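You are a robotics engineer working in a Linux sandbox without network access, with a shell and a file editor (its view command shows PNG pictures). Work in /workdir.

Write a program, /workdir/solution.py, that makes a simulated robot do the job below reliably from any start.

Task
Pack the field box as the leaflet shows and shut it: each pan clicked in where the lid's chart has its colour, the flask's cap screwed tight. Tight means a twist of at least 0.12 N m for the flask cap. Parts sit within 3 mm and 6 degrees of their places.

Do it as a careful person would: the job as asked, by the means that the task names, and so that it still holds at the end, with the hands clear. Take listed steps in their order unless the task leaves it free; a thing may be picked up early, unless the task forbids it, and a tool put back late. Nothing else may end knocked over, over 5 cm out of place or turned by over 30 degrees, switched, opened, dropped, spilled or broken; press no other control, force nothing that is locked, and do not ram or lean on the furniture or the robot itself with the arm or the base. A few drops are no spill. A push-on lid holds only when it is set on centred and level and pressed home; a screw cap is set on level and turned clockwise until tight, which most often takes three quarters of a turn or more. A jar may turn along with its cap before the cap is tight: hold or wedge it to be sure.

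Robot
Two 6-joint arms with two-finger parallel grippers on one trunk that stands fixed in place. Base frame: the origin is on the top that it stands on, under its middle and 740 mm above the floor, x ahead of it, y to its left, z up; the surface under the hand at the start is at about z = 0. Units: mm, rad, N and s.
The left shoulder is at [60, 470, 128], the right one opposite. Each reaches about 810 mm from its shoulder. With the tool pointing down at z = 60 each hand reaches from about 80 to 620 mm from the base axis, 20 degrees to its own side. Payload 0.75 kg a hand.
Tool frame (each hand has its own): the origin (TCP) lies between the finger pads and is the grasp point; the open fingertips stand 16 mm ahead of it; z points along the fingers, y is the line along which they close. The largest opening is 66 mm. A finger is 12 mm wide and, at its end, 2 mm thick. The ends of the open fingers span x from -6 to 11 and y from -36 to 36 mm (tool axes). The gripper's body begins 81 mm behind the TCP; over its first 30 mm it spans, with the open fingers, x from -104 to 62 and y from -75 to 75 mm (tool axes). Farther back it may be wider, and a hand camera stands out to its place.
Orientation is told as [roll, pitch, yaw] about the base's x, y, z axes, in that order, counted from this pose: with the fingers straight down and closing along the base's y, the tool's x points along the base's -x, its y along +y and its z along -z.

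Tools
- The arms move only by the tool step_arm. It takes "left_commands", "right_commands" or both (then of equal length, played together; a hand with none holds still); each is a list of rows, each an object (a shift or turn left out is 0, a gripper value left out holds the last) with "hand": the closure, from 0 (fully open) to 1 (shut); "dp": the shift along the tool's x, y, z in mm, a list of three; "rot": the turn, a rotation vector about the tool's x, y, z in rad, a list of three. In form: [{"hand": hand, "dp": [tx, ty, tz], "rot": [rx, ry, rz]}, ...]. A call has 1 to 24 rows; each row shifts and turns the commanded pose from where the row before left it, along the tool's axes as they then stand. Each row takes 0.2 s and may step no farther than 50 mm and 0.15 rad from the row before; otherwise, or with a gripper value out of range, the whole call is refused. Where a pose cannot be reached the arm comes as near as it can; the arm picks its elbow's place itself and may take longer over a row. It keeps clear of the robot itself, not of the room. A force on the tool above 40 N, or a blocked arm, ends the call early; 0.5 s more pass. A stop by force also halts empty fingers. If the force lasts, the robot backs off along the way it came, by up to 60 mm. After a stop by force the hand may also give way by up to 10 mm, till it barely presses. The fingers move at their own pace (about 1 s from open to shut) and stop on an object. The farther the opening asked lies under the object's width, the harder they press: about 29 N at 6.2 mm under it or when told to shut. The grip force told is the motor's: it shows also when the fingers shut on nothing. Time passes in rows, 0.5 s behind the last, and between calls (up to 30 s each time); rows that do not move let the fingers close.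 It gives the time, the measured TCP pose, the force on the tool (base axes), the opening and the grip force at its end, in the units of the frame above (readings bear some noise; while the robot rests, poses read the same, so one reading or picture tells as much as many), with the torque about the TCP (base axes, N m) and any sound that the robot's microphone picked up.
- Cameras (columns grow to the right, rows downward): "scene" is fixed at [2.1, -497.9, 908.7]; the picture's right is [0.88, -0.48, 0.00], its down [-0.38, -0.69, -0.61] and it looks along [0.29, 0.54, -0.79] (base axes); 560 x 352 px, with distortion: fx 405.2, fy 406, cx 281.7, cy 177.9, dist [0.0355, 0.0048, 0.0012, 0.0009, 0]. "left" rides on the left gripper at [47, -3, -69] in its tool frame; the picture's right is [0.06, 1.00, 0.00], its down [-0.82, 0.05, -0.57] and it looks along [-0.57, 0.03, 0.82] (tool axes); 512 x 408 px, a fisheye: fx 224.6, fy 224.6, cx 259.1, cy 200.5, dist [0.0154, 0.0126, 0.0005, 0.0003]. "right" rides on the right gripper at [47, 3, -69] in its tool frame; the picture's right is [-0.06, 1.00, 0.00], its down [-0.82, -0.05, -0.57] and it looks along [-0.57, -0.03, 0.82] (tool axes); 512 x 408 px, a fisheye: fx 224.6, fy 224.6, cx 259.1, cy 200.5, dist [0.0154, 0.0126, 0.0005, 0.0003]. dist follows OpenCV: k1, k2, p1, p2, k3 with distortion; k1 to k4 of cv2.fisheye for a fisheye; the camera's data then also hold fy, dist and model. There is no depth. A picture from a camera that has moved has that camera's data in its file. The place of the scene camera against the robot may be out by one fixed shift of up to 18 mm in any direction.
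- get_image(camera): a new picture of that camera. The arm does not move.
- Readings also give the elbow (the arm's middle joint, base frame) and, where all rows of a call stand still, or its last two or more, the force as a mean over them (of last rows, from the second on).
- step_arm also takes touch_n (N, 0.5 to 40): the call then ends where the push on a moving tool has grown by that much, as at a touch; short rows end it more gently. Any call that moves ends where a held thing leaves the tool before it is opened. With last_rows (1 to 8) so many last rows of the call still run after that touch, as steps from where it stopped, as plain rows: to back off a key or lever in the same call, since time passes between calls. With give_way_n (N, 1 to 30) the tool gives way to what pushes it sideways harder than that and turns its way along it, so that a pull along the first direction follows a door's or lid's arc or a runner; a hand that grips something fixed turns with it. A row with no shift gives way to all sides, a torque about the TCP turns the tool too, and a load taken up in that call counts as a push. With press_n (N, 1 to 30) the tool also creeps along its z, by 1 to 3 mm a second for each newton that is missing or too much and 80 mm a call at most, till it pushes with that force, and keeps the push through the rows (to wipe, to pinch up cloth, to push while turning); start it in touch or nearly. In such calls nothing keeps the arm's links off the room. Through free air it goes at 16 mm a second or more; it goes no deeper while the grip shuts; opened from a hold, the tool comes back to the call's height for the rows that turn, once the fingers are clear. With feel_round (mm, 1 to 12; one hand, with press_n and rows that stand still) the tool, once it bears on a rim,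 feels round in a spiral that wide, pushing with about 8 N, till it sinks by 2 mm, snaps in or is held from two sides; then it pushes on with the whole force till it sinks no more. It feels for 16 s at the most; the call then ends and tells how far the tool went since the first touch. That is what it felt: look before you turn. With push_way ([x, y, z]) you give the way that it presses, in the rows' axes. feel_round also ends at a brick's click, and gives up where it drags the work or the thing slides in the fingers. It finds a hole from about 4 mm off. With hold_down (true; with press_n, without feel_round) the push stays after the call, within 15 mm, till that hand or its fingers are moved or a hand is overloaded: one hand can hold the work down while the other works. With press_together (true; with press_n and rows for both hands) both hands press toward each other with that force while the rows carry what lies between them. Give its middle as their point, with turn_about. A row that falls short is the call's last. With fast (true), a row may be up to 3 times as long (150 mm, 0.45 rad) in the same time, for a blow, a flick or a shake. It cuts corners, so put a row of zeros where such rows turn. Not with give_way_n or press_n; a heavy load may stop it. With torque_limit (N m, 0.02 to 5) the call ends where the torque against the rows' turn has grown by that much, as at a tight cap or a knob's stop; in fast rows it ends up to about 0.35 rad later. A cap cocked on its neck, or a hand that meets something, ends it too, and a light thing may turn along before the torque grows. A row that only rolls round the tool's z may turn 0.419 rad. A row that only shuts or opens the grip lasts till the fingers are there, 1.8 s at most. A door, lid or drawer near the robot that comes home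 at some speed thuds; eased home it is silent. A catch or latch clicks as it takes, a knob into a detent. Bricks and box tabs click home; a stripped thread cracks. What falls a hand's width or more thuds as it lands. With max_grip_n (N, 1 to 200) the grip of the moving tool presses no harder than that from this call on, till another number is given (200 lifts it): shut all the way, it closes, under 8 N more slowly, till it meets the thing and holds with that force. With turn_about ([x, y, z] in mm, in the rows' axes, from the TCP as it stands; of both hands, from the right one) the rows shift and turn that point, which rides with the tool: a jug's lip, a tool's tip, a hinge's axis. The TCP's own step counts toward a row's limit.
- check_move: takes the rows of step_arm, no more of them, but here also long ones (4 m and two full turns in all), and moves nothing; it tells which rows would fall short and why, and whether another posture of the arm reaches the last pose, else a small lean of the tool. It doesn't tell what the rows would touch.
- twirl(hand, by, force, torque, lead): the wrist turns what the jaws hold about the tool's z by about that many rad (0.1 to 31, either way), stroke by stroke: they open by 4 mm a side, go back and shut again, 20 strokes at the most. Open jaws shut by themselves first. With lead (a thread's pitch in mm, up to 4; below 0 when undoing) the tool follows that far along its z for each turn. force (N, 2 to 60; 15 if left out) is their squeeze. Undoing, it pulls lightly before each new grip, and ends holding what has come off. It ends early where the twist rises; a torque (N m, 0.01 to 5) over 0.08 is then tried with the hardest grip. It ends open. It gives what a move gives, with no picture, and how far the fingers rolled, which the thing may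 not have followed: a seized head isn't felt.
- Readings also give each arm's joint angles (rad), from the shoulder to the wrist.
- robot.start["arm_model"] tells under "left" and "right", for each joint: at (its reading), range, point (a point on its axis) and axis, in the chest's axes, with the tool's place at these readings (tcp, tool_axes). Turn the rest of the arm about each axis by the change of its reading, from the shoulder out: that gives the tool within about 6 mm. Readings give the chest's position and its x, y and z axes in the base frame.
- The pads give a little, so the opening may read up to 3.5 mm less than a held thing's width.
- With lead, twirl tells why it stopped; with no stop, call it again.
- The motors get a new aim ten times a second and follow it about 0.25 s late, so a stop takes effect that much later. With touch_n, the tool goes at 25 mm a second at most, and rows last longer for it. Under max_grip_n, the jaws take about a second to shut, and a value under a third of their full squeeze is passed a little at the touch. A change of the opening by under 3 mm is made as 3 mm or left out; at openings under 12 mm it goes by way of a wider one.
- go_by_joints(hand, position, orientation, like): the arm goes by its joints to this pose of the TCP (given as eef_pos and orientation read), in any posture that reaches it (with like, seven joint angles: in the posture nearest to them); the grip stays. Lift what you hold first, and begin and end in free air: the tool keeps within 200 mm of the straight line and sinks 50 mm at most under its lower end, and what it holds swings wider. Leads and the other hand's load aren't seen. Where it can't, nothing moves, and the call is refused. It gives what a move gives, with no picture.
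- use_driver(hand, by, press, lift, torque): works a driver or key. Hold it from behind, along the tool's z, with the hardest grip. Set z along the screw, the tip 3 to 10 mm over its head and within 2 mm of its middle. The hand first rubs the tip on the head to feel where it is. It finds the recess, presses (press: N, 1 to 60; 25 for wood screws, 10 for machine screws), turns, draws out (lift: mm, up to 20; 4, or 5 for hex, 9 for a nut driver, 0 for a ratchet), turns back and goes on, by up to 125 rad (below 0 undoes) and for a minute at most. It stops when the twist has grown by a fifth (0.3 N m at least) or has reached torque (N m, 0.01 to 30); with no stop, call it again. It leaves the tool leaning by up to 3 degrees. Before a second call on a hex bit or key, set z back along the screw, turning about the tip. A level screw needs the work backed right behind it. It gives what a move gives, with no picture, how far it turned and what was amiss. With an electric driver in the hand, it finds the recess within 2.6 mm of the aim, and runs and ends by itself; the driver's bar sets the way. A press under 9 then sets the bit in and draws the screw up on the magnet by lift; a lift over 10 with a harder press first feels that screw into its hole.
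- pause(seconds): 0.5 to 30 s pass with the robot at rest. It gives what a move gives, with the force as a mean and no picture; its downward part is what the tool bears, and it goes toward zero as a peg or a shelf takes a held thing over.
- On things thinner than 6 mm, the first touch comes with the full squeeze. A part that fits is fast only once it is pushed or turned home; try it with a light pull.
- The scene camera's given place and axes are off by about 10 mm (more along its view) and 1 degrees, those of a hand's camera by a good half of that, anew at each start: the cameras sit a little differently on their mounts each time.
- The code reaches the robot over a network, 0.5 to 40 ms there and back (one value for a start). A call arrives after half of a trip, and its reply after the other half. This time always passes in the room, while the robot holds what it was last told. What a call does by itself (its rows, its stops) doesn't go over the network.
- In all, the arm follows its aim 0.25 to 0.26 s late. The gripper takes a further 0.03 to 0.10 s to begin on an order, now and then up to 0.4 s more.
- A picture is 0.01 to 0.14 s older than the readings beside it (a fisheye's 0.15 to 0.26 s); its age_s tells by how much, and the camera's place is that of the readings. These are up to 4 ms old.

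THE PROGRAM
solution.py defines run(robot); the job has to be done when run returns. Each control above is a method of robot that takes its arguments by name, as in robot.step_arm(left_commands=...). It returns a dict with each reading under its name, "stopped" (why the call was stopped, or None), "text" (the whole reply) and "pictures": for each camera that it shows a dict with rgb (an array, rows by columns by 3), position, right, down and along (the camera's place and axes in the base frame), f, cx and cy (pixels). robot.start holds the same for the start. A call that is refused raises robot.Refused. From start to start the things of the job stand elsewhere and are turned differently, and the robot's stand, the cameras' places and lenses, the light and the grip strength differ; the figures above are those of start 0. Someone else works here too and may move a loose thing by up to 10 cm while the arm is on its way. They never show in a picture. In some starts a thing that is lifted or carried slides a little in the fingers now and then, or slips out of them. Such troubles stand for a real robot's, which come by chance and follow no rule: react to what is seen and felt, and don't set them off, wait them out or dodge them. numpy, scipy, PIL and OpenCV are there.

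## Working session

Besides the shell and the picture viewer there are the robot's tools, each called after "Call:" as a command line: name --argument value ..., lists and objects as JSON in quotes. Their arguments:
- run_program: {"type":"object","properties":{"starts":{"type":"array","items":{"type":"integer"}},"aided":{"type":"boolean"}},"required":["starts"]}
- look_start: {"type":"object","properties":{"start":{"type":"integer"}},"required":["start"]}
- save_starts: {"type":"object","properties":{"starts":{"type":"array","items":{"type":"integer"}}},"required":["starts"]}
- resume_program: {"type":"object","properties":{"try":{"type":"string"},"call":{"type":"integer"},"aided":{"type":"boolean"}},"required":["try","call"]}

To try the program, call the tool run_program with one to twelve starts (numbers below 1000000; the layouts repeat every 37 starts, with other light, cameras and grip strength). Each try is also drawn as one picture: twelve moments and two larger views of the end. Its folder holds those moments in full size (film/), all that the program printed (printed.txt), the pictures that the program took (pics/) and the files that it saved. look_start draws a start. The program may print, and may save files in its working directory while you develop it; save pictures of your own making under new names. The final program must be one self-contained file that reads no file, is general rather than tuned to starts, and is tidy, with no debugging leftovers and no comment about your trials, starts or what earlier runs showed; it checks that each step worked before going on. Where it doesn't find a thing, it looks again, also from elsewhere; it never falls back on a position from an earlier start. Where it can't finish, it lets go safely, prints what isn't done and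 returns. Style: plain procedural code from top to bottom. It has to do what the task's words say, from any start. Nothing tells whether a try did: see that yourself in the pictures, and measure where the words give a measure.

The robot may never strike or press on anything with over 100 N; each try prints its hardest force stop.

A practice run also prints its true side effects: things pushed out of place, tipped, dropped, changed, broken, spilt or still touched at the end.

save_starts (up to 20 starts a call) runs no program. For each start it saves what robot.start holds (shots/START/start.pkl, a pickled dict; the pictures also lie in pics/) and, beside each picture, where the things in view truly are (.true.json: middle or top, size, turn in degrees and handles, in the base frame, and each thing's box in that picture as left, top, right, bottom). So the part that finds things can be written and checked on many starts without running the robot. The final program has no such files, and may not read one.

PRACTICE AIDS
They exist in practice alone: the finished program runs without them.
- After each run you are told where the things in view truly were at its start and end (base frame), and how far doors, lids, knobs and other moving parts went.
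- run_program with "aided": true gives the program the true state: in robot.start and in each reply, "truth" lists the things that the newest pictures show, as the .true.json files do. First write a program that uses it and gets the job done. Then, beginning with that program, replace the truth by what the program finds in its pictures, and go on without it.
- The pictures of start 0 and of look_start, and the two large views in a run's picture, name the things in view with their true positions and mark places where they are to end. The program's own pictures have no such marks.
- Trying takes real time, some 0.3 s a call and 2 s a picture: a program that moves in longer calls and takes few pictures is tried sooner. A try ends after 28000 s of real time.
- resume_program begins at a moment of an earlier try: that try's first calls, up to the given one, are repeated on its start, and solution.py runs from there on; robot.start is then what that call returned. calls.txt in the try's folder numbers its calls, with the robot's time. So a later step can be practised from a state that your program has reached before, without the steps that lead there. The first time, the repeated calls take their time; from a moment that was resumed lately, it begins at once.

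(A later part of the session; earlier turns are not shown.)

```bash
cd /workdir && cat src/a_parts.py src/b_vision.py
```

```text
# -------------------------------------------------------------- the things

def grid(x0, x1, y0, y1, z0=0, z1=0, spacing=1.0):
    """Points that fill a block."""
    axes = [np.linspace(a, b, int(np.ceil((b - a) / spacing)) + 1) for a, b in ((x0, x1), (y0, y1), (z0, z1))]
    return np.stack(np.meshgrid(*axes), -1).reshape(-1, 3)


def rounded_block(length, width, height, radius):
    ball = unit(grid(-1, 1, -1, 1, -1, 1, 0.7)) * radius
    corners = np.array(list(itertools.product((-1, 1), repeat=3))) * (np.array([length, width, height]) / 2 - radius)
    return (corners[:, None] + ball).reshape(-1, 3) + [0, 0, height / 2]


def rod(sections, z):
    """A round body along x, from (x, radius) sections."""
    return np.vstack([ring(0, 0, x, radius, 24)[:, [2, 0, 1]] + [0, 0, z] for x, radius in sections])


def blob(length, width, x=0.0, gap=2.0):
    """A pattern: points inside a rectangle, and points round it."""
    around = grid(-length / 2 - gap - 5, length / 2 + gap + 5, -width / 2 - gap - 5, width / 2 + gap + 5)
    around = around[(abs(around[:, :2]) > [length / 2 + gap, width / 2 + gap]).any(1)]
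    return grid(1 - length / 2, length / 2 - 1, 1 - width / 2, width / 2 - 1) + [x, 0, 0], around + [x, 0, 0]


def lines(marks):
    """Points all along the lines that marks stand for."""
    return np.vstack([marks[:, :3] + k * marks[:, 3:] for k in range(-4, 5)])


def sides(a, b, count):
    """Marks on a line and on its mirror image across the x axis."""
    mirror = np.array([1, -1, 1])
    return np.vstack([along(a, b, count), along(mirror * b, mirror * a, count)])


def tube_ring(x, width, height):
    """Marks round the tube, which lies with its cap a little up."""
    points = apply(pose(rot_y(-0.12), (0, 0, 6.2)), ring(0, 0, 0, 1, 24)[:, [2, 0, 1]] * [0, width, height] + [x, 0, 0])
    return np.c_[points, unit(np.roll(points, -1, 0) - np.roll(points, 1, 0))]


def rib_marks():
    """The middle lines of the ribs round the box's sockets."""
    marks = []
    edges = np.array([-112.8, -86.7, -59.7, -32.7, -5.7, 20.4])
    for near, far in ((22.6, 57.7), (-27.7, 7.4)):
        marks += [along((x, near + 3, 7), (x, far - 3, 7), 4) for x in edges]
        marks += [along((a + 3, y, 7), (b - 3, y, 7), 3) for a, b in zip(edges, edges[1:]) for y in (near, far)]
    for socket in ((42.9, 69.2, -13.4, 65.6, 8.5), (84.1, 124.4, -28.5, 3.9, 8.5),
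                   (62.9, 107.1, -65.3, -43.3, 8.3), (81.1, 127.9, 18.9, 65.7, 11)):
        marks.append(outline(*socket, 8, 3))
    return np.vstack(marks)


BACKWARD = np.array([1, 1, 1, -1, -1, -1])
RIBS = rib_marks()
WALL_FEET = outline(-130.3, 130.3, -70, 70, 5, 10, 4) * BACKWARD
WELL_RIMS = np.vstack([outline(-65, 65, -25, 25, 11, 6, 3)] + [along((x, -22, 11), (x, 22, 11), 8) for x in (-22, 22)])
WELL_WALLS = np.vstack([outline(x - 18.5, x + 18.5, -22.5, 22.5, 11, 6, 3) for x in (-44, 0, 44)])
WELL_ENDS = np.vstack([along((x + 20 * s, -21 * s, 11), (x + 20 * s, 21 * s, 11), 7)
                       for x in (-44, 0, 44) for s in (1, -1)])
TUBE = [tube_ring(*size) for size in ((-28, 10.65, 2.4), (5.9, 8.8, 5.8), (13.8, 7.85, 5.9),
                                      (22.6, 6.6, 6.6), (22.6, 5.5, 5.5), (35.5, 5.5, 5.5))]
FLOOR, TRAY_FLOOR, LID_OPEN = 5.0, 4.0, np.radians(107.4)
TRAY_HALF = np.array([134, 124])
PAN_SOCKETS = [flat(-100.2 + 27 * i, y, PI / 2, FLOOR) for y in (40.15, -10.15) for i in range(5)]
CHART = np.array([[-88.4 + 44.2 * i, y, 27.1] for y in (-101.35, -48.75) for i in range(5)])
PATCHES = np.vstack([outline(x - 15.45, x + 15.45, y - 19.45, y + 19.45, z, 7) for x, y, z in CHART]) * BACKWARD
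LID_DEPTH, REST_HEIGHT, CLEAR_OF_RIBS = 31.0, 8.5, 10.0
# The cap's height on the flask when it is set on and when it is tight, and its thread.
CAP_ON, CAP_DOWN, PITCH = 22.5, 18.0, 3.0

# A colour is a hue in degrees with the ranges of its saturation and of its brightness against white.
BLACK, WHITE = (None, (0, 0.17), (0, 0.52)), (None, (0, 0.17), (0.7, 9))
PAINTS = {"lemon": (55, (0.3, 1), (0.7, 9)), "tangerine": (20, (0.45, 1), (0.88, 9)),
          "vermilion": (0, (0.46, 1), (0.6, 9)), "opera": (-30, (0.25, 1), (0.6, 9)),
          "mauve": (-89, (0.28, 1), (0.3, 9)), "azure": (-132, (0.35, 1), (0.4, 9)),
          "lagoon": (-177, (0.42, 1), (0.4, 9)), "leaf green": (116, (0.33, 1), (0.3, 9)),
          "earth brown": (19, (0.25, 1), (0.25, 0.88)), "black": BLACK}
TRAY_RIM = (-135, (0.15, 1), (0.15, 1.1))

# size: length, width, height.  turns: in how many ways round it is the same.
# colour, pattern, level: what it is searched by, and at what height.  trim: further colours and patterns.
# body: a convex body of that colour.  edges, ridges: lines on it.  These are fitted.
# repeats: shifts and turns by which these nearly meet themselves.
# badge: points of another colour, which tell it from its likes and the one end from the other.
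# grips: (axis along which the fingers close, place along x, opening, cost).
# askew: further grips, with the angle by which they turn the part as they close.
# hold: the height of the fingertips above its bottom.  squeeze: the grip force.
# gauge: how far under and over its width the opening may read when it is held.
# seat: its place in the box.  entry: how far above its seat it meets the box.
# clear: the height above which the fingertips miss the ribs round its seat.
# tolerances: how far off its seat it may be let go, at the first look and after each correction.
PARTS = {name + " pan": dict(
    size=(32, 22, 13), turns=2, colour=colour, pattern=blob(29, 19), level=13,
    body=grid(-14.65, 14.65, -9.63, 9.63, 13, 13, 99),
    grips=[(0, 0, 32, 0), (1, 0, 22, 3), (1, 9, 22, 7), (1, -9, 22, 7)],
    askew=[(1, place, 22, 10, skew) for place in (6, -6) for skew in (0.4, -0.4)],
    hold=6.0, squeeze=200, seat=None, entry=3.0, tolerances=[1.6]) for name, colour in PAINTS.items()}
PANS = list(PARTS)
PARTS.update({
    "flask": dict(
        size=(42, 42, 27), turns=4, colour=(-152, (0.25, 0.6), (0.2, 9)), pattern=blob(42, 42, gap=5), level=13,
        body=rounded_block(41.5, 41.5, 18, 2), edges=ring(0, 0, 27, 12.5, 24), grips=[(0, 0, 42, 0), (1, 0, 42, 0)],
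        hold=9.0, squeeze=200, seat=flat(104.5, 42.3, 0, FLOOR), entry=6.5, clear=13.0),
    "cap": dict(
        size=(36, 36, 11), turns=12, colour=BLACK, pattern=blob(30, 30, gap=6), level=8,
        body=np.vstack([ring(0, 0, z, 17.85, 48)[:, :3] for z in (0, 11)]), grips=[(0, 0, 36, 0)],
        hold=3.5, squeeze=200, seat=None, entry=8.5, tolerances=[4]),
    "sponge": dict(
        size=(36, 28, 22), turns=2, colour=(45, (0.3, 1), (0.3, 9)), pattern=blob(36, 28, gap=6), level=13,
        body=rounded_block(35.3, 27.3, 22.5, 3), grips=[(0, 0, 36, 0), (1, 0, 28, 0)],
        hold=9.0, squeeze=8, gauge=(12, 1.5), seat=flat(104.25, -12.3, 0, FLOOR), entry=5.0),
    "tube": dict(
        size=(72, 22, 16), turns=1, colour=(-147, (0.1, 0.5), (0.15, 0.65)), level=11,
        pattern=(grid(7, 12, -5, 5), np.vstack([grid(-26, 1, -7, 7), grid(17, 22, -5, 5)])),
        trim=[(WHITE, (grid(-25, 2, -6, 6), np.vstack([grid(7, 12, -5, 5), grid(26, 34, -3, 3)]))),
              (BLACK, (grid(26, 34, -3, 3),
                       np.vstack([grid(-25, 2, -6, 6), grid(25, 35, 9, 14), grid(25, 35, -14, -9)])))],
        repeats=[(0.6, -5, 0.25), (0.6, 5, -0.25)], badge=(grid(25, 33, -2, 2, 14.5, 14.5), BLACK),
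        grips=[(1, 0, 18, 0), (1, 12, 16, 1), (1, 29, 11, 4)],
        askew=[(1, 9, 17, 7 + 2 * skew ** 2, skew) for skew in (0.5, -0.5, 0.8, -0.8, 1, -1)],
        hold=2.5, squeeze=5, gauge=(5, 3), seat=flat(56.05, 26.6, PI / 2, FLOOR), entry=6.5,
        tolerances=[1.2, 1.5, 2.2]),
    "brush": dict(
        size=(135, 11, 11), turns=1, colour=(1, (0.35, 1), (0.2, 9)), pattern=blob(104, 10, -15.5), level=14,
        body=rod([(-67.5, 3.0), (-65.5, 5.15), (32.7, 5.3), (33.7, 4.4)], 5.5),
        edges=along((33.7, -2.5, 10.3), (33.7, 2.5, 10.3), 4), repeats=[(-33.8, 0, PI)],
        badge=(grid(38, 46, -2.5, 2.5, 8, 8), (47, (0.3, 1), (0.1, 9))),
        grips=[(1, 0, 11, 0), (1, -50, 11, 1), (1, 12, 11, 0.3)],
        hold=1.5, squeeze=200, seat=flat(-45.4, -52.4, 0, 10), entry=6.0, tolerances=[1.2, 1.5, 2.2]),
    "eraser": dict(
        size=(40, 18, 16), turns=2, colour=(4, (0.18, 0.45), (0.4, 9)), pattern=blob(40, 18, gap=5), level=10,
        body=rounded_block(40, 18, 16, 1.5), grips=[(0, 0, 40, 0), (1, 0, 18, 0)],
        hold=7.0, squeeze=15, seat=flat(85, -54.3, 0, FLOOR), entry=5.0),
    "insert": dict(
        size=(162, 52, 11), turns=2, colour=None, pattern=(lines(WELL_RIMS), lines(WELL_WALLS)), level=11,
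        ridges=sides((-63, 25, 11), (63, 25, 11), 14), edges=WELL_ENDS,
        repeats=[(44, 0, 0), (-44, 0, 0)], badge=(grid(-60, 60, -18, 18, 5, 5, 6), WHITE),
        grips=[(1, 0, 52, 0), (1, 22, 52, 0.5), (1, -22, 52, 0.5)],
        hold=3.0, squeeze=200, seat=flat(-46.2, 14.6, 0, FLOOR + 13), entry=14.0),
})


def solid(name, T, x0, x1, y0, y1, z0, z1):
    low, high = np.array([x0, y0, z0], float), np.array([x1, y1, z1], float)
    return name, T @ pose(t=(low + high) / 2), (high - low) / 2


def part_solids(name, T, grown=0.0):
    x, y, z = np.array(PARTS[name]["size"]) / [2, 2, 1] + grown
    if name == "flask":
        return [solid(name, T, -x, x, -y, y, 0, z - 9), solid(name, T, -14, 14, -14, 14, 0, z)]
    return [solid(name, T, -x, x, -y, y, 0, z)]


def lid_pose(angle):
    """The lid's frame: on the hinge, with y and z as the box has them when it is shut."""
    return box_pose() @ pose(rot_x(-angle), (0, 74.5, 13))


def lid_solids():
    T = lid_pose(W["lid"])
    return [solid("lid", T, *block) for block in (
        (-133, 133, -147, 0, 28, 31), (-133, 133, -148, -144, 0, 31), (-133, 133, -4, -1, 0, 31),
        (-133, -130, -147, 0, 0, 31), (130, 133, -147, 0, 0, 31), (-20, 20, -155, -147, 2, 14))]


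def place_of(name):
    """Where a part was last seen. Parts in the box are kept in the box's frame."""
    return box_pose() @ W["boxed"][name] if name in W["boxed"] else W["loose"].get(name)


def mark_missing(name, near):
    """Notes that a part is no longer where it was, and where to look for it first."""
    W["loose"].pop(name, None)
    W["boxed"].pop(name, None)
    W["hints"][name] = np.array(near[:2])


def same_way_round(name, T, like):
    """Of the poses in which a part looks the same, the one turned most like another."""
    turns = PARTS[name]["turns"]
    return min((T @ flat(0, 0, 2 * PI * k / turns) for k in range(turns)),
               key=lambda X: abs(wrap(yaw_of(X) - yaw_of(like))))


def levelled(T):
    return flat(*T[:2, 3], yaw_of(T), T[2, 3])


def furniture():
    """The table and what stands round the work."""
    here, (x, y) = np.eye(4), TRAY_HALF
    solids = [solid("table", here, -500, 900, -900, 900, -50, 0), solid("pole", here, -60, 60, -60, 60, 0, 900),
              solid("headroom", here, -500, 900, -900, 900, 660, 1200)]
    for base in (flat(*shoulder_of(hand)[:2], k * PI / 4) for hand in HANDS for k in range(4)):
        solids += [solid("base", base, -102, 102, -42, 42, 0, 70), solid("base", base, -74, 74, -31, 31, 0, 190)]
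    for T in W["trays"]:
        solids += [solid("tray", T, *block, 0, 12) for block in (
            (-x, x, -y, 7 - y), (-x, x, y - 7, y), (-x, 7 - x, -y, y), (x - 7, x, -y, y))]
    if W["trays"]:
        corners = apply(max(W["trays"], key=lambda T: T[1, 3]), grid(-x, x, -y, y, spacing=999))
        near, far = corners.min(0), corners.max(0)
        solids += [solid("leaflet", pose(rot_y(0.52), (far[0] + 16, near[1], 0)), 0, 300, -440, 115, -50, 320),
                   solid("wall", here, -500, 900, far[1] + 140, 900, 0, 900)]
    if W["rests"] is not None:
        solids += [solid("rests", W["rests"], k - 5, k + 5, -13, 13, -REST_HEIGHT, 5) for k in (-30, 30)]
    return solids


def support(point):
    """The height of the table, tray or box at a point."""
    if W["lid"] is not None and (abs(apply(inv(box_pose()), point)[:2]) < [130, 70]).all():
        return FLOOR
    return TRAY_FLOOR * any((abs(apply(inv(T), point)[:2]) < TRAY_HALF).all() for T in W["trays"])


# ------------------------------------------------------------------ seeing

FINGER_UP = np.array([0.199, 0.436, -1])
FINGER_DOWN = np.array([-0.353, 0.095, -1])


def finger_corners(opening):
    """For each finger the ends of its tip and the edges that rise from them."""
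    for side in (1, -1):
        mirror = np.array([1, side, 1])
        yield (side, mirror * [9.1, opening / 2 + 1.7, 0], mirror * FINGER_UP,
               mirror * [-0.8, opening / 2, 0], mirror * FINGER_DOWN)


def finger_marks(opening):
    marks = []
    for side, outer, up, inner, down in finger_corners(opening):
        edges = np.vstack([along(outer + 30 * up, outer + 2 * up, 10),
                           along(inner + [7.5, 0, 0], inner + [1.5, 0, 0], 6),
                           along(inner + 2 * down, inner + 35 * down, 10)])
        marks.append(edges * [1, 1, 1, side, side, side])
    return np.vstack(marks)


def view_of(hand, picture, reply):
    rgb = np.asarray(picture["rgb"], np.float32)
    return {"hand": hand, "lens": {k: picture[k] for k in ("f", "fy", "cx", "cy", "dist")},
            "rgb": rgb, "grey": np.log(rgb.mean(2) + 4), "pale": np.log(rgb.min(2) + 25),
            "opening": reply[hand + "_width"], "joints": read_joints(hand, reply)}


def look(hand):
    return view_of(hand, W["robot"].get_image(camera=hand)["pictures"][hand], W["reply"])


def tips_in(view, state=None):
    hand = view["hand"]
    return forward(shoulder_of(hand, state), view["joints"] + offsets(hand, state))


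def camera_in(view):
    return tips_in(view) @ W[view["hand"]]["mount"]


def find_mount(hand, views):
    """Finds where the camera sits on the hand from the outlines of the fingers."""
    picture = W["robot"].start["pictures"][hand]
    axes = Rotation.from_matrix(np.array([picture[k] for k in ("right", "down", "along")]).T).as_matrix()
    given = inv(read_pose(hand, W["robot"].start)) @ pose(axes, picture["position"])
    shifts = np.array(list(itertools.product(np.arange(-18, 18.1, 1.5), repeat=3)))
    score = 0
    for view in views:
        marks = finger_marks(view["opening"])
        normals = line_pixels(view["lens"], moved(inv(given), marks))[1]
        pixels = project(view["lens"], apply(inv(given), marks[:, :3] - shifts[:, None]))
        grey = cv2.GaussianBlur(view["grey"], (0, 0), 1.5)
        score += np.clip(sample(grey, pixels + 2 * normals) - sample(grey, pixels - 2 * normals), -0.2, 0.3).mean(1)

    def mount(x):
        return shifted(given @ pose(turned(x[3:])), x[:3])

    def marks_at(x, view):
        return moved(inv(mount(x)), finger_marks(view["opening"]))

    x = np.r_[shifts[score.argmax()], 0, 0, 0]
    for reach in (2.5, 1.5, 1.0):
        seen = [trace(v["lens"], np.sqrt(v["rgb"].mean(2)), marks_at(x, v), reach) for v in views]
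        x = solve(lambda y: np.concatenate([line_errors(v["lens"], marks_at(y, v), found)[contrast > 0.15]
< truncated lines 291-380 >
...ds.append(solid("lid", lid_pose(W["lid"]), -136, 136, -151, 3, -3, LID_DEPTH + 3))
    coarse = points[::4, ::4]
    behind = hidden(camera[:3, 3], coarse.reshape(-1, 3), solids).reshape(coarse.shape[:2])
    seen &= ~behind.repeat(4, 0).repeat(4, 1)[:len(y), :len(x)]
    rgb = cv2.GaussianBlur(rgb, (0, 0), 0.7)
    white = cv2.blur(cv2.dilate(rgb.min(2) * seen, np.ones((45, 45))), (11, 11))
    return {"x": x, "y": y, "rgb": rgb, "white": np.maximum(white, 0.75 * white_of(view)), "seen": seen}


def ridges_in(plan):
    """Thin bright lines on a plain ground, from -1 to 1."""
    grey, rgb = np.log(plan["rgb"].mean(2) + 1), cv2.GaussianBlur(plan["rgb"], (0, 0), 2)
    ridges = cv2.GaussianBlur(grey, (0, 0), 0.9) - cv2.GaussianBlur(grey, (0, 0), 3)
    return np.clip(ridges / 0.03, -1, 1) * (rgb.max(2) < 1.2 * rgb.min(2))


def search(plan, layers, yaws):
    """For each yaw the best score of a pattern on a map with its x, y and yaw, the best first.

    A layer of the pattern is an image, its value where nothing is seen, and the points that
    count for and against it.
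    """
    half = int(max(norm(np.vstack(points)[:, :2], axis=1).max() for _, _, points in layers) / MAP_STEP) + 2
    images = [np.where(plan["seen"], image, unseen).astype(np.float32) for image, unseen, _ in layers]
    matches = []
    for yaw in yaws:
        scores = 0
        for image, (_, _, pattern) in zip(images, layers):
            kernel = np.zeros((2 * half + 1,) * 2, np.float32)
            for points, sign in zip(pattern, (1, -1)):
                cells = np.round(points @ rot_z(yaw).T / MAP_STEP).astype(int) + half
                np.add.at(kernel, (cells[:, 1], cells[:, 0]), sign / len(points))
            scores += cv2.filter2D(image, -1, kernel, borderType=cv2.BORDER_REPLICATE)
        _, score, _, (i, j) = cv2.minMaxLoc(scores)
        matches.append((score / len(layers), plan["x"][i], plan["y"][j], yaw))
    return sorted(matches, reverse=True)


def search_tray(view):
    """The score and pose of the tray under the camera."""
    plan = map_of(view, camera_in(view)[:3, 3], 260, 12)
    rim = cv2.GaussianBlur(likeness(plan["rgb"], plan["white"], TRAY_RIM), (0, 0), 1.5)
    pattern = [lines(outline(-x, x, -y, y, 0, 8, 15)) for x, y in (TRAY_HALF, TRAY_HALF - 8)]
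    score, *place = search(plan, [(rim, 0, pattern)], np.radians(np.arange(-90, 90, 2)))[0]
    return score, flat(*place)


def badge_share(view, T, points, colour):
    """How many of the points of a part at T have a colour. Hidden ones count a little."""
    camera, points = camera_in(view), apply(T, points)
    rgb = sample(balanced(view), project(view["lens"], apply(inv(camera), points)))
    return np.where(in_sight(view, camera, points), likeness(rgb, white_of(view), colour), 0.25).mean()


def find_part(view, plan, name, guesses=()):
    """How well a part is seen on a map of a picture, or at a guessed x, y and yaw, from 0 to 1, and its pose."""
    part, best, tried = PARTS[name], (0, None), []
    period = 2 * PI / part["turns"]
    for x, y in W["wrong"].get(name, [])[1:]:
        plan = dict(plan, seen=plan["seen"] & (np.hypot(plan["x"] - x, plan["y"][:, None] - y) > 20))
    layers = [(ridges_in(plan), 0, pattern) if colour is None
              else (likeness(plan["rgb"], plan["white"], colour), 0.3, pattern)
              for colour, pattern in [(part["colour"], part["pattern"])] + part.get("trim", [])]
    if (abs(layers[0][0]) * plan["seen"]).sum() < 20:
        return best
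    for score, x, y, yaw in search(plan, layers, np.arange(0, period, min(0.2, 6 / part["size"][0]))):
        known = any(np.hypot(x - a, y - b) <= 10 and abs(wrap(yaw - c, period)) <= 0.45 for _, a, b, c in tried)
        if score > 0.5 and not known:
            tried.append((score, x, y, yaw))
    for score, x, y, yaw in tried[:5] + [(0.2, *guess) for guess in guesses]:
        for shift in [(0, 0, 0)] + part.get("repeats", []):
            T, share = fit_lying(view, name, flat(x, y, yaw, support([x, y, 0])) @ flat(*shift))
            if "badge" in part:
                share *= min(1, 0.45 + badge_share(view, T, *part["badge"]))
            best = max(best, (0.7 * share + 0.3 * min(score, 1), T), key=first)
        if best[0] > 0.9:
            break
    return best


# ----------------------------------------------------------------- fitting

BLUR = 1.0


def tube_features(eye, on_dark):
    """Marks on the tube's rings and flanks, as far as they show to an eye in its own frame."""
    def arc(marks, least):
        middle = marks[:, :3].mean(0)
        return marks[unit(marks[:, :3] - middle) @ unit((eye - middle) * [0, 1, 1]) > least]

    def flanks(a, b, spacing):
        marks = silhouette(np.vstack([a, b])[:, :3], eye, spacing)
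        return marks[(abs(marks[:, 3]) > 0.9) & (abs(marks[:, :1] - [a[0, 0], b[0, 0]]).min(1) > 1)]

    tail, body_end, band_end, shoulder, cap_foot, cap_top = TUBE
    return np.vstack([arc(body_end, 0.5), arc(band_end, 0.5) * BACKWARD,
                      arc(cap_foot, 0.6) if eye[0] > cap_foot[0, 0] else arc(shoulder, 0.8),
                      flanks(tail, body_end, 3) * BACKWARD if on_dark else flanks(body_end, band_end, 1.5)]
                     + [flanks(cap_foot, cap_top, 2.2)] * int(eye[0] > -10))


def part_features(view, name, eye, on_dark, scale=1):
    """Groups of (marks, image, is a ridge) that a part shows to an eye in its own frame."""
    part = PARTS[name]
    if name == "tube":
        return [(tube_features(eye, on_dark), view["grey"], False)]
    groups = [(part[kind], view["grey"], kind == "ridges") for kind in ("edges", "ridges") if kind in part]
    if "body" in part:
        groups.append((silhouette(part["body"] * scale, eye), contrast_image(view, part["colour"]), False))
    return groups


def count_of(groups):
    return sum(len(marks) for marks, _, _ in groups)


def fit(lens, groups, seen_from, y, reaches):
    """Fits a pose with six standard normal parameters to the lines in a picture.

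    Returns the parameters, their information, and how many marks were met.
    """
    def errors(y):
        T = seen_from(y)
        return np.concatenate([line_errors(lens, moved(T, marks), found)[contrast > 0.02]
                               for (marks, _, _), (found, contrast) in zip(groups, traced)])

    for reach in reaches:
        traced = [trace(lens, image, moved(seen_from(y), marks), reach, ridge) for marks, image, ridge in groups]
        y, info = solve(errors, y, np.ones(6), reach / 2.5)
    middle = apply(seen_from(y), np.vstack([g[0] for g in groups])[:, :3].mean(0))
    return y, info, (abs(errors(y)) < max(BLUR, 0.75 * lens["f"] / norm(middle))).sum()


def best_shift(lens, groups, seen_from, reach):
    """The level shift of the marks, up to `reach`, with which they meet a picture's lines best."""
    shifts = grid(-reach, reach, -reach, reach, spacing=1.2)
    score = 0
    for marks, image, ridge in groups:
        marks = moved(seen_from, marks)
        across = line_pixels(lens, marks)[1] * lens["f"] / norm(marks[:, :3], axis=1, keepdims=True)
        pixels = project(lens, marks[:, :3] + (shifts @ seen_from[:3, :3].T)[:, None])
        image = cv2.GaussianBlur(image, (0, 0), 1.0)
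        before, after = (sample(image, pixels + s * across) for s in ((-2.5, 2.5) if ridge else (-1, 1)))
        response = sample(image, pixels) - np.maximum(before, after) if ridge else after - before
        score += np.clip(response / 0.1, 0, 1).sum(1)
    return shifts[(score * (1 - 0.1 * (norm(shifts, axis=1) / reach) ** 2)).argmax()]


def in_view(view, T, groups, solids):
    """The groups, in a frame at T, without the marks that are hidden."""
    groups = [(marks[in_sight(view, camera_in(view), apply(T, marks[:, :3]), solids)], image, ridge)
              for marks, image, ridge in groups]
    return [g for g in groups if len(g[0])]


def fit_part(view, name, T, spread, reaches=(5, 3, 1.5), held=False, least=0.4, doubt=0.0):
    """Fits a part near the pose T. Returns its pose and the share of its marks that were met.

    `spread` is how far it may be off, in its own axes or, if it is held, in the hand's.
    If fewer than the share `least` of its marks are in sight, each that lacks counts as `doubt`.
    """
    camera, share, scale = camera_in(view), 0, 1
    middle = pose((inv(T) @ tips_in(view))[:3, :3] if held else None, (0, 0, PARTS[name]["size"][2] / 2))
    if held and name == "sponge":
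        scale = np.where(abs(middle[:3, 1]) > 0.7, (view["opening"] + 0.3) / np.array(PARTS[name]["size"]), 1)
    start, y, on_dark = T @ middle, np.zeros(6), held or support(T[:3, 3]) != TRAY_FLOOR

    def placed(y):
        return start @ from_vector(y * spread) @ inv(middle)

    for reaches in (reaches, reaches[1:]):
        groups = part_features(view, name, apply(inv(placed(y)), camera[:3, 3]), on_dark, scale)
        total = count_of(groups)
        groups = in_view(view, placed(y), groups, lid_solids() + covers(name))
        if not groups:
            return T, 0
        y, _, met = fit(view["lens"], groups, lambda y: inv(camera) @ placed(y), y, reaches)
        lacking = max(0, least * total - count_of(groups))
        share = (met + doubt * lacking) / (count_of(groups) + lacking)
    return placed(y), share


def fit_lying(view, name, T):
    """Fits a part that lies near the pose T. One that has fallen may lie on top of something, or aslant."""
    if name == "brush" and (W["rests"] is None or norm((T - W["rests"])[:2, 3]) < 40):
        T = raised(T, REST_HEIGHT)
    depth = 0.5 if name == "brush" or camera_in(view)[2, 3] > 200 else 2
    found, share = fit_part(view, name, T, [5, 5, depth, 0.01, 0.01, 0.3], least=1, doubt=0.5)
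    if name in W["fallen"] and share < 0.8:
        other, more = fit_part(view, name, T, [6, 6, 10, 0.2, 0.2, 0.3], least=1, doubt=0.5)
        if more > share + 0.1 and other[2, 3] > T[2, 3] - 3:
            return other, more
    return levelled(found), share


def covers(name):
    """The packed parts that may hide a part, but for pans from each other."""
    return [s for other in W["boxed"] if other != name and not (other in PANS and name in PANS)
            for s in part_solids(other, place_of(other), 0.5 if other in PANS else 2.5)]


def box_features(view):
    """The ribs, walls, chart and packed parts that should be in plain sight, in the box's frame."""
    box, held = box_pose(), W[view["hand"]]["held"]
    eye = apply(inv(box), camera_in(view)[:3, 3])
    solids = lid_solids() + (part_solids(held[0], tips_in(view) @ held[1], 1.5) if held else [])
    facing = ((eye - WALL_FEET[:, :3]) * np.cross(WALL_FEET[:, 3:], [0, 0, 1])).sum(1) > 0.3 * eye[2]
    ribs, walls = (marks[norm(marks[:, :2] - eye[:2], axis=1) < 2 * eye[2]] for marks in (RIBS, WALL_FEET[facing]))
    groups = in_view(view, box, [(ribs, view["grey"], True), (walls, view["grey"], False)],
                     sum((part_solids(name, place_of(name), 2.5) for name in W["boxed"]), solids))
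    others = in_view(view, box, [(moved(inv(box) @ lid_pose(W["lid"]), PATCHES), view["pale"], False)], solids)
    for name, T in W["boxed"].items():
        if "body" in PARTS[name] and norm(T[:2, 3] - eye[:2]) < 2 * eye[2]:
            marks = silhouette(apply(T, PARTS[name]["body"]), eye, 2 if name in PANS else 6)
            image = contrast_image(view, PARTS[name]["colour"])
            others += in_view(view, box, [(marks, image, False)], solids + covers(name))
    every = 1 + count_of(others) // 120
    return groups + [(marks[::every], image, ridge) for marks, image, ridge in others]


def fit_box(view, place=None, start=None):
    """Fits the box in a picture, where it was last seen or at a new x, y and yaw.

    `start` is a pose of the fingertips in its frame, which has to be likely without the box having moved.
    Returns the share of its marks that were met, the pose of the fingertips in its frame, and
    W["state"] and W["spread"] as this fit would refine them.
    """
    state, spread, mount = W["state"], W["spread"].copy(), W[view["hand"]]["mount"]
    spread[18:, 18:] += np.diag([0.4, 0.4, 0.002] if place is None else [20, 20, 0.1]) ** 2
    if place is not None:
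        state = np.r_[state[:18], place]
    known, W["state"] = W["state"], state
    groups = box_features(view)
    W["state"] = known
    total = count_of(groups)
    if total < 20:
        return 0, None, state, spread
    expected = inv(box_pose(state)) @ tips_in(view)
    slopes = np.stack([to_vector(inv(expected) @ inv(box_pose(state + d)) @ tips_in(view, state + d)) / 1e-5
                       for d in np.eye(len(state)) * 1e-5], 1)
    root = np.linalg.cholesky(slopes @ spread @ slopes.T + np.diag([1, 1, 0.7, 0.004, 0.004, 0.005]) ** 2)
    if start is None:
        start = shifted(expected, -best_shift(view["lens"], groups, inv(expected @ mount), 12))
    elif norm(inv(root) @ to_vector(inv(expected) @ start)) > 4.5:
        return 0, None, state, spread
    y, info, met = fit(view["lens"], groups, lambda y: inv(expected @ from_vector(root @ y) @ mount),
                       inv(root) @ to_vector(inv(expected) @ start), (4, 3, 2, 1.4))
    note("  box", int(met), total, y, place)  #dev
    gain = spread @ slopes.T @ inv(root).T
    return (met / max(total, 30 if place is None else 70), expected @ from_vector(root @ y), state + gain @ y,
            spread - gain @ (np.eye(6) - inv(np.eye(6) + info / 2)) @ gain.T)


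def box_guesses(view, centre, yaws):
    """Places at which a picture may show the box: by the pattern of its ribs, then by its packed parts."""
    lid, W["lid"] = W["lid"], None
    floor, tops = map_of(view, centre, 290, 7), map_of(view, centre, 290, 18)
    W["lid"] = lid
    yield search(floor, [(ridges_in(floor), 0, [lines(RIBS)])], yaws)[0][1:]
    for name in W["boxed"]:
        quality, T = find_part(view, tops, name)
        if quality > 0.7 and name != "cap":
            box = same_way_round(name, T, place_of(name)) @ inv(W["boxed"][name])
            yield np.r_[box[:2, 3], yaw_of(box)]


def find_box(view, centre=None, yaws=None):
    """Finds the box in a picture, and refines the arm's offsets and the box's place with it.

    Returns the box's pose as this arm sees it, or None.
    """
    best, known = (0,), centre is None
    if known:
        best, centre, yaws = fit_box(view), W["state"][18:20], W["state"][20] + np.radians(np.arange(-40, 41, 2))
    if best[0] < 0.8:
        for place in box_guesses(view, centre, yaws):
            other = fit_box(view, place)
            best = other if other[0] > max(0.65, best[0] + 0.07) else best
            if best[0] >= 0.8:
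                unmoved = fit_box(view, start=best[1]) if known else best
                best = unmoved if unmoved[0] >= 0.8 else best
                break
    if best[0] < 0.55:
        return None
    W["state"], W["spread"] = best[2:]
    return tips_in(view) @ inv(best[1])
```

```bash
cd /workdir && sed -n 66,165p src/b_vision.py
```

```text
    x = np.r_[shifts[score.argmax()], 0, 0, 0]
    for reach in (2.5, 1.5, 1.0):
        seen = [trace(v["lens"], np.sqrt(v["rgb"].mean(2)), marks_at(x, v), reach) for v in views]
        x = solve(lambda y: np.concatenate([line_errors(v["lens"], marks_at(y, v), found)[contrast > 0.15]
                                            for v, (found, contrast) in zip(views, seen)]),
                  x, [5, 5, 6, 0.008, 0.008, 0.008], 0.4)[0]
    W[hand]["mount"] = mount(x)


def open_pixels(view):
    """A mask of the picture without the fingers and the dark border."""
    if "open" not in view:
        lens, camera = view["lens"], inv(W[view["hand"]]["mount"])
        mask = np.zeros(view["grey"].shape, np.uint8)
        cv2.circle(mask, (int(lens["cx"]), int(lens["cy"])), 246, 1, -1)
        rise = np.linspace(0, 1, 20)[:, None]
        for side, outer, up, inner, down in finger_corners(view["opening"]):
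            rim = np.vstack([(outer + 75 * rise * up)[::-1], inner + 95 * rise * down])
            pixels = np.vstack([project(lens, apply(camera, rim)), [[lens["cx"] + side * 400, 500]]])
            cv2.fillPoly(mask, [np.round(pixels).astype(np.int32)], 0)
        view["open"] = cv2.erode(mask, np.ones((7, 7), np.uint8), borderValue=0).astype(np.float32)
    return view["open"]


def hidden(eye, points, solids):
    """Which points lie behind one of the solids, seen from the eye."""
    behind = np.zeros(len(points), bool)
    for _, T, half in solids:
        start, ends = apply(inv(T), eye), apply(inv(T), points)
        a, b = (-half - start) / (ends - start + 1e-9), (half - start) / (ends - start + 1e-9)
        enters, leaves = np.minimum(a, b).max(1), np.maximum(a, b).min(1)
        behind |= (enters < leaves) & (enters < 1) & (leaves > 0)
    return behind


def in_sight(view, camera, points, solids=()):
    pixels = project(view["lens"], apply(inv(camera), points))
    return (sample(open_pixels(view), pixels) > 0.99) & ~hidden(camera[:3, 3], points, solids)


def balanced(view):
    """The picture without its colour cast."""
    if "balanced" not in view:
        pixels = cv2.blur(view["rgb"], (3, 3))[open_pixels(view) > 0] + 3
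        pixels = pixels[pixels.max(1) < 252]
        pixels = pixels[pixels.min(1) >= np.percentile(pixels.min(1), 90)]
        view["balanced"] = (view["rgb"] + 3) / np.median(pixels / pixels.mean(1, keepdims=True), 0)
    return view["balanced"]


def white_of(view):
    return np.percentile(balanced(view)[::4, ::4].min(2), 97)


def hue_axis(hue):
    return np.cos(np.radians(hue - np.array([0, 120, 240], np.float32))) / 1.5


def likeness(rgb, white, colour):
    """How well each pixel has a colour, from 0 to 1."""
    hue, saturations, values = colour
    top = rgb.max(-1) + 1e-3
    result = 1
    for measure, (low, high) in ((1 - rgb.min(-1) / top, saturations), (top / white, values)):
        result = result * np.clip(0.5 + np.minimum(measure - low if low else 1, high - measure) / 0.08, 0, 1)
    if hue is not None:
        off = np.arctan2(rgb @ hue_axis(hue + 90), rgb @ hue_axis(hue))
        result = result * np.clip(2 - abs(off) / 0.12, 0, 1)
    return result


def contrast_image(view, colour):
    """An image that is darker on things of this colour than round them."""
    rgb = balanced(view)
    weights = np.full(3, 1 / 3) if colour[0] is None else -hue_axis(colour[0])
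    return rgb @ weights.astype(np.float32) / np.percentile(rgb[::4, ::4], 85)


# --------------------------------------------------------------- searching

MAP_STEP = 1.25


def map_of(view, centre, reach, level):
    """The picture laid onto a level plane round a point, as a map whose rows follow y."""
    x, y = (c + np.arange(-reach, reach, MAP_STEP) for c in centre[:2])
    points = np.stack(np.broadcast_arrays(x[None], y[:, None], level), -1)
    camera = camera_in(view)
    pixels = project(view["lens"], apply(inv(camera), points)).astype(np.float32)
    rgb, seen = (cv2.remap(image, pixels, None, cv2.INTER_LINEAR) for image in (balanced(view), open_pixels(view)))
    seen = (seen > 0.99) & (norm(points[..., :2] - camera[:2, 3], axis=-1) < 1.5 * camera[2, 3])
    solids = [s for s in furniture() if s[0] in ("leaflet", "base")]
    if W["lid"] is not None:
        solids.append(solid("lid", lid_pose(W["lid"]), -136, 136, -151, 3, -3, LID_DEPTH + 3))
    coarse = points[::4, ::4]
    behind = hidden(camera[:3, 3], coarse.reshape(-1, 3), solids).reshape(coarse.shape[:2])
    seen &= ~behind.repeat(4, 0).repeat(4, 1)[:len(y), :len(x)]
    rgb = cv2.GaussianBlur(rgb, (0, 0), 0.7)
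    white = cv2.blur(cv2.dilate(rgb.min(2) * seen, np.ones((45, 45))), (11, 11))
```

```bash
cd /workdir && cat src/e_survey.py src/h_job.py src/g_close.py
```

```text
# ------------------------------------------------------------ looking round

SIDE = {"left": 1, "right": -1}
HIGH = 210.0


def down_at(x, y, z, yaw=0.0):
    return pose(rot_z(yaw) @ DOWN, (x, y, z))


def park(hand):
    """Takes a hand out of the other's way."""
    if SIDE[hand] * tips(hand)[1, 3] < 350 or tips(hand)[2, 3] < 150:
        travel(hand, down_at(260, SIDE[hand] * 420, HIGH))


def nearest_hand(place):
    return min(HANDS, key=lambda hand: norm(place - SHOULDER[hand][:2]))


def call_on(hand):
    park(HANDS[1 - HANDS.index(hand)])


def look_from(hand, x, y, z=HIGH, turn=0.0):
    """A picture from above a point, or from as near to there as the arm can get, with the wrist turned."""
    call_on(hand)
    points, solids = carried_points(hand), obstacles()
    for share, more in itertools.product((0, 0.15, 0.3, 0.5), (0, 0.5, -0.5, 1, -1)):
        toward = np.array([x + share * (260 - x), y + share * (SIDE[hand] * 100 - y)]) - SHOULDER[hand][:2]
        place = SHOULDER[hand][:2] + unit(toward) * np.clip(norm(toward), 230, np.sqrt(585 ** 2 - (z + 88) ** 2))
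        T = down_at(*place, z, np.arctan2(toward[1], toward[0]) + turn + more)
        if within_reach(hand, T) and clearances(hand, [joints_for(hand, T)], points, solids)[0] > 0:
            break
    travel(hand, T)
    return look(hand)


def spot_parts(view, names, seen):
    """Adds the parts that a picture shows better than those before it to `seen`."""
    plan = map_of(view, camera_in(view)[:3, 3], 220, 16)
    for name in names:
        if seen.get(name, (0,))[0] < 0.9:
            seen[name] = max(seen.get(name, (0.6, None)), find_part(view, plan, name), key=first)


def search_for(name):
    """Looks for a part from above: first where it was last known to be, then all over the table."""
    hint, seen = W["hints"].get(name), {}
    places = [np.array([x, y]) for y in (330, -330, 150, -130, 20, 480, -480) for x in (190, 370)]
    if hint is not None:
        places = [hint] + sorted(places, key=lambda place: norm(place - hint))
    for place, turn in itertools.product(places, (0.9, -0.9)):
        spot_parts(look_from(nearest_hand(place), *place, HIGH, turn), [name], seen)
        if seen[name][0] > 0.75:
            break
    note("search", name, seen[name][0], None if seen[name][1] is None else to_vector(seen[name][1]) * DEG, truth(name))  #dev
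    if seen[name][1] is None:
        W["wrong"].pop(name, None)
        raise Trouble("the %s was not found" % name)
    W["loose"][name] = seen[name][1]
    return True


def read_chart(views):
    """The pan for each socket as the lid's chart has it, or None while a patch has not been seen.

    Each picture comes with the lid's pose in its camera's frame.
    """
    scores = np.zeros((len(CHART), len(PANS)))
    for view, lid in views:
        for k, middle in enumerate(CHART):
            patch = grid(-9, 9, -12, 12, spacing=3) + middle
            paper = grid(21, 23, -12, 12, spacing=3) * [np.copysign(1, -middle[0]), 1, 1] + middle
            colours = [sample(balanced(view), project(view["lens"], apply(lid, points)))
                       [in_sight(view, np.eye(4), apply(lid, points))] for points in (patch, paper)]
            if len(colours[0]) > 30 and len(colours[1]) > 8:
                rgb = np.median(colours[0], 0) / np.median(colours[1], 0)
                scores[k] = np.maximum(scores[k], [likeness(rgb, 1, PARTS[name]["colour"]) for name in PANS])
    sockets, pans = linear_sum_assignment(-scores)
    note("chart", scores[sockets, pans], pans)  #dev
    return [PANS[k] for k in pans] if scores[sockets, pans].min() > 0.3 else None


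def locate_box(hand):
    """Searches for the box from above, all round the table's middle. Returns the picture and its pose."""
    places = [(250, 30), (180, 90), (320, 100), (200, -40)]
    for x, y in [W["state"][18:20]] * (W["lid"] is not None) + places:
        view = look_from(hand, x, y)
        lid, W["lid"] = W["lid"], LID_OPEN
        box = find_box(view, (x, y), np.radians(np.arange(0, 360, 2.5)))
        if box is not None:
            return view, box
        W["lid"] = lid
    raise Trouble("the box was not found")


def view_box(hand, u, v, turn=0.0):
    """Looks at the box from above a point of it. Returns the picture and the box's pose in it."""
    view = look_from(hand, *apply(box_pose(), [u, v, 0])[:2], 185, turn)
    box = find_box(view)
    return locate_box(hand) if box is None else (view, box)


def survey():
    """Finds the box, the trays and the parts. Reads the order of the pans from the lid's chart."""
    robot, views = W["robot"], {}
    for hand in HANDS:
        side = SIDE[hand]
        views[hand] = [look_from(hand, x, side * 310, turn=side * turn) for x, turn in ((200, 0.85), (360, 0.5))]
        find_mount(hand, [view_of(hand, robot.start["pictures"][hand], robot.start)] + views[hand])
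    locate_box("left")
    pictures = []
    for u, v, turn in ((-70, -40, 0.9), (70, -40, -0.9), (0, -70, 0), (-50, -70, -1.4), (50, -70, 1.4),
                       (0, -20, 1.4), (0, -20, -1.4), (0, -40, 2.5), (0, -40, -2.5)):
        view, box = view_box("left", u, v, turn)
        pictures.append((view, inv(camera_in(view)) @ box @ inv(box_pose()) @ lid_pose(W["lid"])))
        W["chart"] = read_chart(pictures)
        if W["chart"] and len(pictures) > 1:
            break
    else:
        raise Trouble("the lid's chart could not be read")
    W["seats"].update(zip(W["chart"], PAN_SOCKETS))
    for u in (70, -70):
        view_box("right", u, -30)
    W["trays"] = [T for score, T in (max(map(search_tray, views[hand]), key=first) for hand in HANDS) if score > 0.1]
    seen = {}
    for view in views["left"] + views["right"]:
        spot_parts(view, PARTS, seen)
    W["loose"] = {name: T for name, (_, T) in seen.items() if T is not None}
    note("survey", W["state"], {k: (round(float(q), 2), None if T is None else T[:3, 3]) for k, (q, T) in seen.items()})  #dev
    for name in PARTS:
        if name not in W["loose"]:
            with contextlib.suppress(Trouble):
                search_for(name)
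    W["rests"] = W["loose"].get("brush")
    return True


# ----------------------------------------------------------------- the job

def regroup():
    """After a trouble: takes the hands out of tight places, and lays down what they hold."""
    for hand in HANDS:
        held = W[hand]["held"]
        if not held and opening_of(hand) > 5:
            set_fingers(hand, opening_of(hand) + 8 * (W["reply"][hand + "_gripper_force"] > 3))
        if tips(hand)[2, 3] < 40:
            back_off(hand, 15, obstacles(["table", "floor"]))
        if held:
            lay_down(hand, itertools.islice(free_spots(held[0]), 400))
    return True


def attempt(what, action, tries):
    """Repeats an action until it has worked, and sorts things out after each trouble."""
    troubled = False
    for _ in range(tries):
        try:
            if troubled:
                regroup()
                troubled = False
            if action():
                return
        except Trouble as trouble:
            print("%s: %s" % (what, trouble))
            note("TROUBLE", what, trouble)  #dev
            troubled = True
    raise Defeat


def move_part(name):
    """Takes a part one step nearer to its seat. Returns whether it sits there."""
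    if place_of(name) is None:
        attempt(name, lambda: search_for(name), 3)
    hand, index, spot = plan_move(name)
    try:
        if not grasp(hand, name, grips_of(name)[index]):
            return False
        if spot is not None:
            lay_down(hand, itertools.chain([spot], itertools.islice(free_spots(name), 160)))
            return False
        return put_in(hand)
    except Trouble:
        W["failed"][name, hand, index] = W["failed"].get((name, hand, index), 0) + 1.5
        raise


def begin(robot):
    W.clear()
    W.update(robot=robot, reply=robot.start, state=np.zeros(21),
             spread=np.diag(np.r_[ARM_SPREAD, ARM_SPREAD, 1, 1, 1] ** 2), lid=None, tight=False, trays=[], rests=None,
             seats={name: part["seat"] for name, part in PARTS.items()},
             boxed={}, loose={}, hints={}, wrong={}, fallen=set(), failed={}, sounds=[],
             chance=np.random.default_rng(0))
    for hand in HANDS:
        W[hand] = {"aim": read_pose(hand, robot.start), "sag": np.zeros(6), "play": PLAY, "shy": 0,
                   "held": None, "across": 0}


def pack(name):
    """Puts a part into its place, unless it is there."""
    if name not in W["boxed"]:
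        attempt(name, lambda: move_part(name), 14)


def look_closely(name):
    """Checks a packed part from a hand that stands ready to take it."""
    seat = W["boxed"].pop(name)
    W["loose"][name] = box_pose() @ seat
    hand, index, _ = plan_move(name)
    go_over(hand, name, grips_of(name)[index])
    del W["loose"][name]
    W["boxed"][name] = seat
    check_seat(name, *see_box(hand, seat), 3.0)


def look_over():
    """Checks that the parts which merely lie in their places are still there, from close by if in doubt."""
    hand = nearest_hand(apply(box_pose(), [60, 0, 0])[:2])
    set_fingers(hand, OPEN_WIDTH)
    view, box = view_box(hand, 40, -30)
    lying = [name for name in W["boxed"] if name not in PANS + ["cap"]]
    for name in [name for name in lying if not sits(name, view, box, 3.5)]:
        look_closely(name)
    return True


def pack_box():
    """The leaflet's steps, in their order."""
    attempt("looking round", survey, 3)
    names = W["chart"] + ["flask", "cap", "sponge", "tube", "brush", "eraser", "insert"]
    for name in names:
        note("=====", name)  #dev
        if name == "cap":
            W["seats"]["cap"] = raised(W["boxed"]["flask"], CAP_ON)
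        pack(name)
        if name == "cap":
            attempt(name, screw_cap, 3)
    note("=====", "lid")  #dev
    attempt("box", look_over, 3)
    for name in names:
        pack(name)
    attempt("lid", shut_lid, 3)


def run(robot):
    begin(robot)
    try:
        pack_box()
    except Defeat:
        with contextlib.suppress(Defeat):
            attempt("letting go", regroup, 3)
    for hand in HANDS:
        with contextlib.suppress(Trouble):
            park(hand)
    undone = ["packing the " + name for name in PARTS if name not in W["boxed"]]
    undone += ["screwing the cap tight"] * (not W["tight"]) + ["shutting the lid"] * (W["lid"] != 0)
    print("Not done: " + ", ".join(undone) if undone else "The box is packed and shut.")


# ---------------------------------------------------- the cap and the lid

TWIST, TURN_STEP, ROUND_CAP = 0.18, np.radians(10), 53


def cap_grip(yaw, lean):
    """The pose of the fingertips in the cap's frame."""
    height = PARTS["cap"]["hold"] + 4 * abs(np.sin(lean))
    return pose(rot_z(yaw) @ DOWN @ rot_y(lean), (0, 0, height)) @ pose(t=(-PAD_MIDDLE, 0, 0))


def plan_strokes():
    """The hand, its lean and its yaws for the longest clockwise stroke on the cap that is clear of the lid."""
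    def free(yaw):
        P = cap @ cap_grip(yaw, lean)
        return (within_reach(hand, raised(P, 15))
                and clearances(hand, [joints_for(hand, P)], hand_points(ROUND_CAP), solids)[0] > 2)

    cap, solids, best = place_of("cap"), round_part("cap"), (np.inf,)
    for lean, hand in itertools.product(np.radians([0, 10, -10, 20, -20, 30, -30]), HANDS):
        for is_free, yaws in itertools.groupby(np.arange(3 * PI, 0, -TURN_STEP), free):
            yaws = list(yaws)
            yaws = yaws[max(0, len(yaws) - 16) // 2:][:16]
            cost = 60 / len(yaws) + (lean / 0.25) ** 2
            if is_free and len(yaws) > 3 and cost < best[0]:
                cost += np.mean([way_in(hand, "cap", cap, cap_grip(yaw, lean), ROUND_CAP, solids)[0]
                                 for yaw in (yaws[0], yaws[len(yaws) // 2])])
                best = min(best, (cost, hand, lean, yaws), key=first)
    note("strokes", best[:3], np.degrees(best[3]) if best[0] < np.inf else None)  #dev
    if best[0] == np.inf:
        raise Trouble("no arm can turn the cap")
    return best[1:]


def see_cap(hand):
    """The cap's pose on the flask as this arm sees it, turned as it is noted."""
    view, before = look(hand), W["state"][18:]
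    box = find_box(view)
    if box is None or box_shift(before) > 15:
        raise Trouble("the box was lost from sight")
    cap = box @ W["boxed"]["cap"]
    T, share = fit_part(view, "cap", cap, [1.5, 1.5, 0.7, 0.01, 0.01, 0.001], (3, 2, 1))
    note("cap", share, to_vector(inv(cap) @ T) * DEG, W["state"][18:], truth("flask"))  #dev
    if share < 0.4:
        raise Trouble("the cap cannot be made out on the flask")
    W["boxed"]["cap"] = shifted(W["boxed"]["cap"], (inv(box) @ T - W["boxed"]["cap"])[:3, 3] * [1, 1, 0])
    return box @ W["boxed"]["cap"]


def turn_cap(hand, lean, yaws, twists):
    """One clockwise stroke with a light push. Notes the twists felt, and returns whether the cap is tight."""
    grip = cap_grip(yaws[0], lean)
    cap, yaw = tips(hand) @ inv(grip), yaws[0]
    cap = flat(*cap[:2, 3], yaw_of(cap), cap[2, 3])
    while yaw > yaws[-1] + 0.01:
        idle = np.clip(np.median(twists[:12]), 0, 0.15) if len(twists) > 5 else 0.05
        turn = TURN_STEP if not twists or twists[-1] < idle + 0.07 else TURN_STEP / 2
        yaw -= turn
        sunk = PITCH * (yaws[0] - yaw) / (2 * PI)
        goal = raised(cap, -0.6 - sunk) @ cap_grip(yaw, lean)
        above = miss_of(tips(hand), goal, (4, 0, 0))[2] > 1.5 and force_on(hand)[2] < 5
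        if move_to(hand, goal, learn=(0.4 * above, 0), rest=2):
            raise Trouble("the hand was stopped while it turned the cap")
        twists.append(W["reply"][hand + "_torque"][2])
        W["boxed"]["cap"][2, 3] = max(FLOOR + CAP_DOWN, W["boxed"]["cap"][2, 3] - PITCH * turn / (2 * PI))
        note("  turn", len(twists), np.degrees(yaw), twists[-1], force_on(hand), miss_of(tips(hand), cap @ cap_grip(yaw, lean), (4, 0, 0)) * DEG)  #dev
        if len(twists) > 1 and twists[-1] > idle + TWIST and twists[-2] > idle + TWIST / 3:
            return True
    return False


def screw_cap():
    """Screws the cap down, stroke by stroke, until the twist shows that it is tight."""
    hand, lean, yaws = plan_strokes()
    grip, twists = cap_grip(yaws[0], lean), []
    call_on(hand)
    set_fingers(hand, ROUND_CAP, max_grip_n=200)
    gate = way_in(hand, "cap", place_of("cap"), grip, ROUND_CAP, round_part("cap"))[1]
    travel(hand, gate)
    settle(hand, raised(see_cap(hand) @ grip, rise_of("cap")), 1.5)
    while len(twists) < 130:
        cap = see_cap(hand)
        settle(hand, cap @ grip, 1.0, inv(grip)[:3, 3], 3, 0)
        set_fingers(hand, 0)
        note("closed", opening_of(hand))  #dev
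        if abs(opening_of(hand) - 35) > 3:
            raise Trouble("the fingers did not close on the cap as they should")
        tight = turn_cap(hand, lean, yaws, twists)
        relax(hand)
        set_fingers(hand, ROUND_CAP)
        if tight:
            W["boxed"]["cap"][2, 3], W["tight"] = FLOOR + CAP_DOWN, True
            back_off(hand, rise_of("cap"), round_part("cap"))
            see_cap(hand)  #dev
            return True
        back = np.linspace(yaws[-1], yaws[0], len(yaws) * (3 if lean else 1))[1:]
        move_through(hand, [joints_for(hand, cap @ cap_grip(yaw, lean)) for yaw in back])
    raise Trouble("the cap does not get tight")


def on_lid(angle, u, yaw, lean, gap=2.0):
    """The pose of the shut fingertips on the outside of the lid, near its front edge."""
    point = apply(lid_pose(angle), [u, -130, LID_DEPTH + gap])
    return pose(rot_z(W["state"][20] + yaw) @ DOWN @ rot_y(lean), point) @ pose(t=(-4, 0, 0))


def plan_push():
    """The hand and its place and turn on the lid with which it can follow the lid all the way round."""
    solids, best = obstacles(["lid", "table"]), (np.inf,)
    angles = np.radians([128, 108, 85, 60, 30, 0])
    for lean, u, hand, yaw in itertools.product(np.radians([0, 15, -15, 30, -30]), (0, 35, -35, 70, -70, 105, -105),
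                                                HANDS, np.arange(8) * PI / 4):
        cost = (u / 50) ** 2 + (lean / 0.3) ** 2 + abs(np.sin(yaw))
        if cost < best[0]:
            poses = [on_lid(angle, u, yaw, lean) for angle in angles]
            if all(within_reach(hand, P) for P in poses + [raised(poses[0], 50)]):
                path = [joints_for(hand, P) for P in poses]
                room = min(*clearances(hand, path, hand_points(0), solids),
                           *clearances(hand, path[:1], hand_points(0), lid_solids()) + 8)
                cost += max(0, 25 - room) ** 2 / 60 + (max(0, stretch(hand, poses[0]) - 560) / 22) ** 2
                if room > 5 and abs(np.diff(path, axis=0)).max() < 1:
                    best = min(best, (cost, hand, (u, yaw, lean)), key=first)
    note("push", best)  #dev
    if best[0] == np.inf:
        raise Trouble("no arm can get behind the lid")
    return best[1:]


def push_lid():
    """Pushes the lid over from behind and follows it down. Returns the hand and its pose on the shut lid."""
    view_box(plan_push()[0], 0, -20)
    hand, touch = plan_push()
    call_on(hand)
    set_fingers(hand, 0, max_grip_n=200)
    travel(hand, raised(on_lid(np.radians(128), *touch), 50))
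    move_to(hand, on_lid(np.radians(128), *touch))
    move_through(hand, [joints_for(hand, on_lid(angle, *touch)) for angle in np.radians(np.arange(124, 7, -4))])
    return hand, on_lid(0, *touch, gap=0)


def shut_lid():
    """Shuts the lid and presses it home. Its height and its catch's click tell that it is shut."""
    since = len(W["sounds"])
    hand, top = push_lid()
    lower(hand, raised(top, -6), (4, 0, 0))
    if abs(miss_of(tips(hand), top, (4, 0, 0))[2]) < 5:
        press_home(hand, (4, 0, 0), 12 if snapped(since) else 38)
    height = miss_of(tips(hand), top, (4, 0, 0))[2]
    note("lid", height, W["sounds"][since:])  #dev
    move_to(hand, raised(tips(hand), 50), learn=0)
    if height < -5 and not snapped(since):
        raise Trouble("the lid was missed")
    W["lid"] = 0.0 if snapped(since) else np.radians(3)
    return True
```

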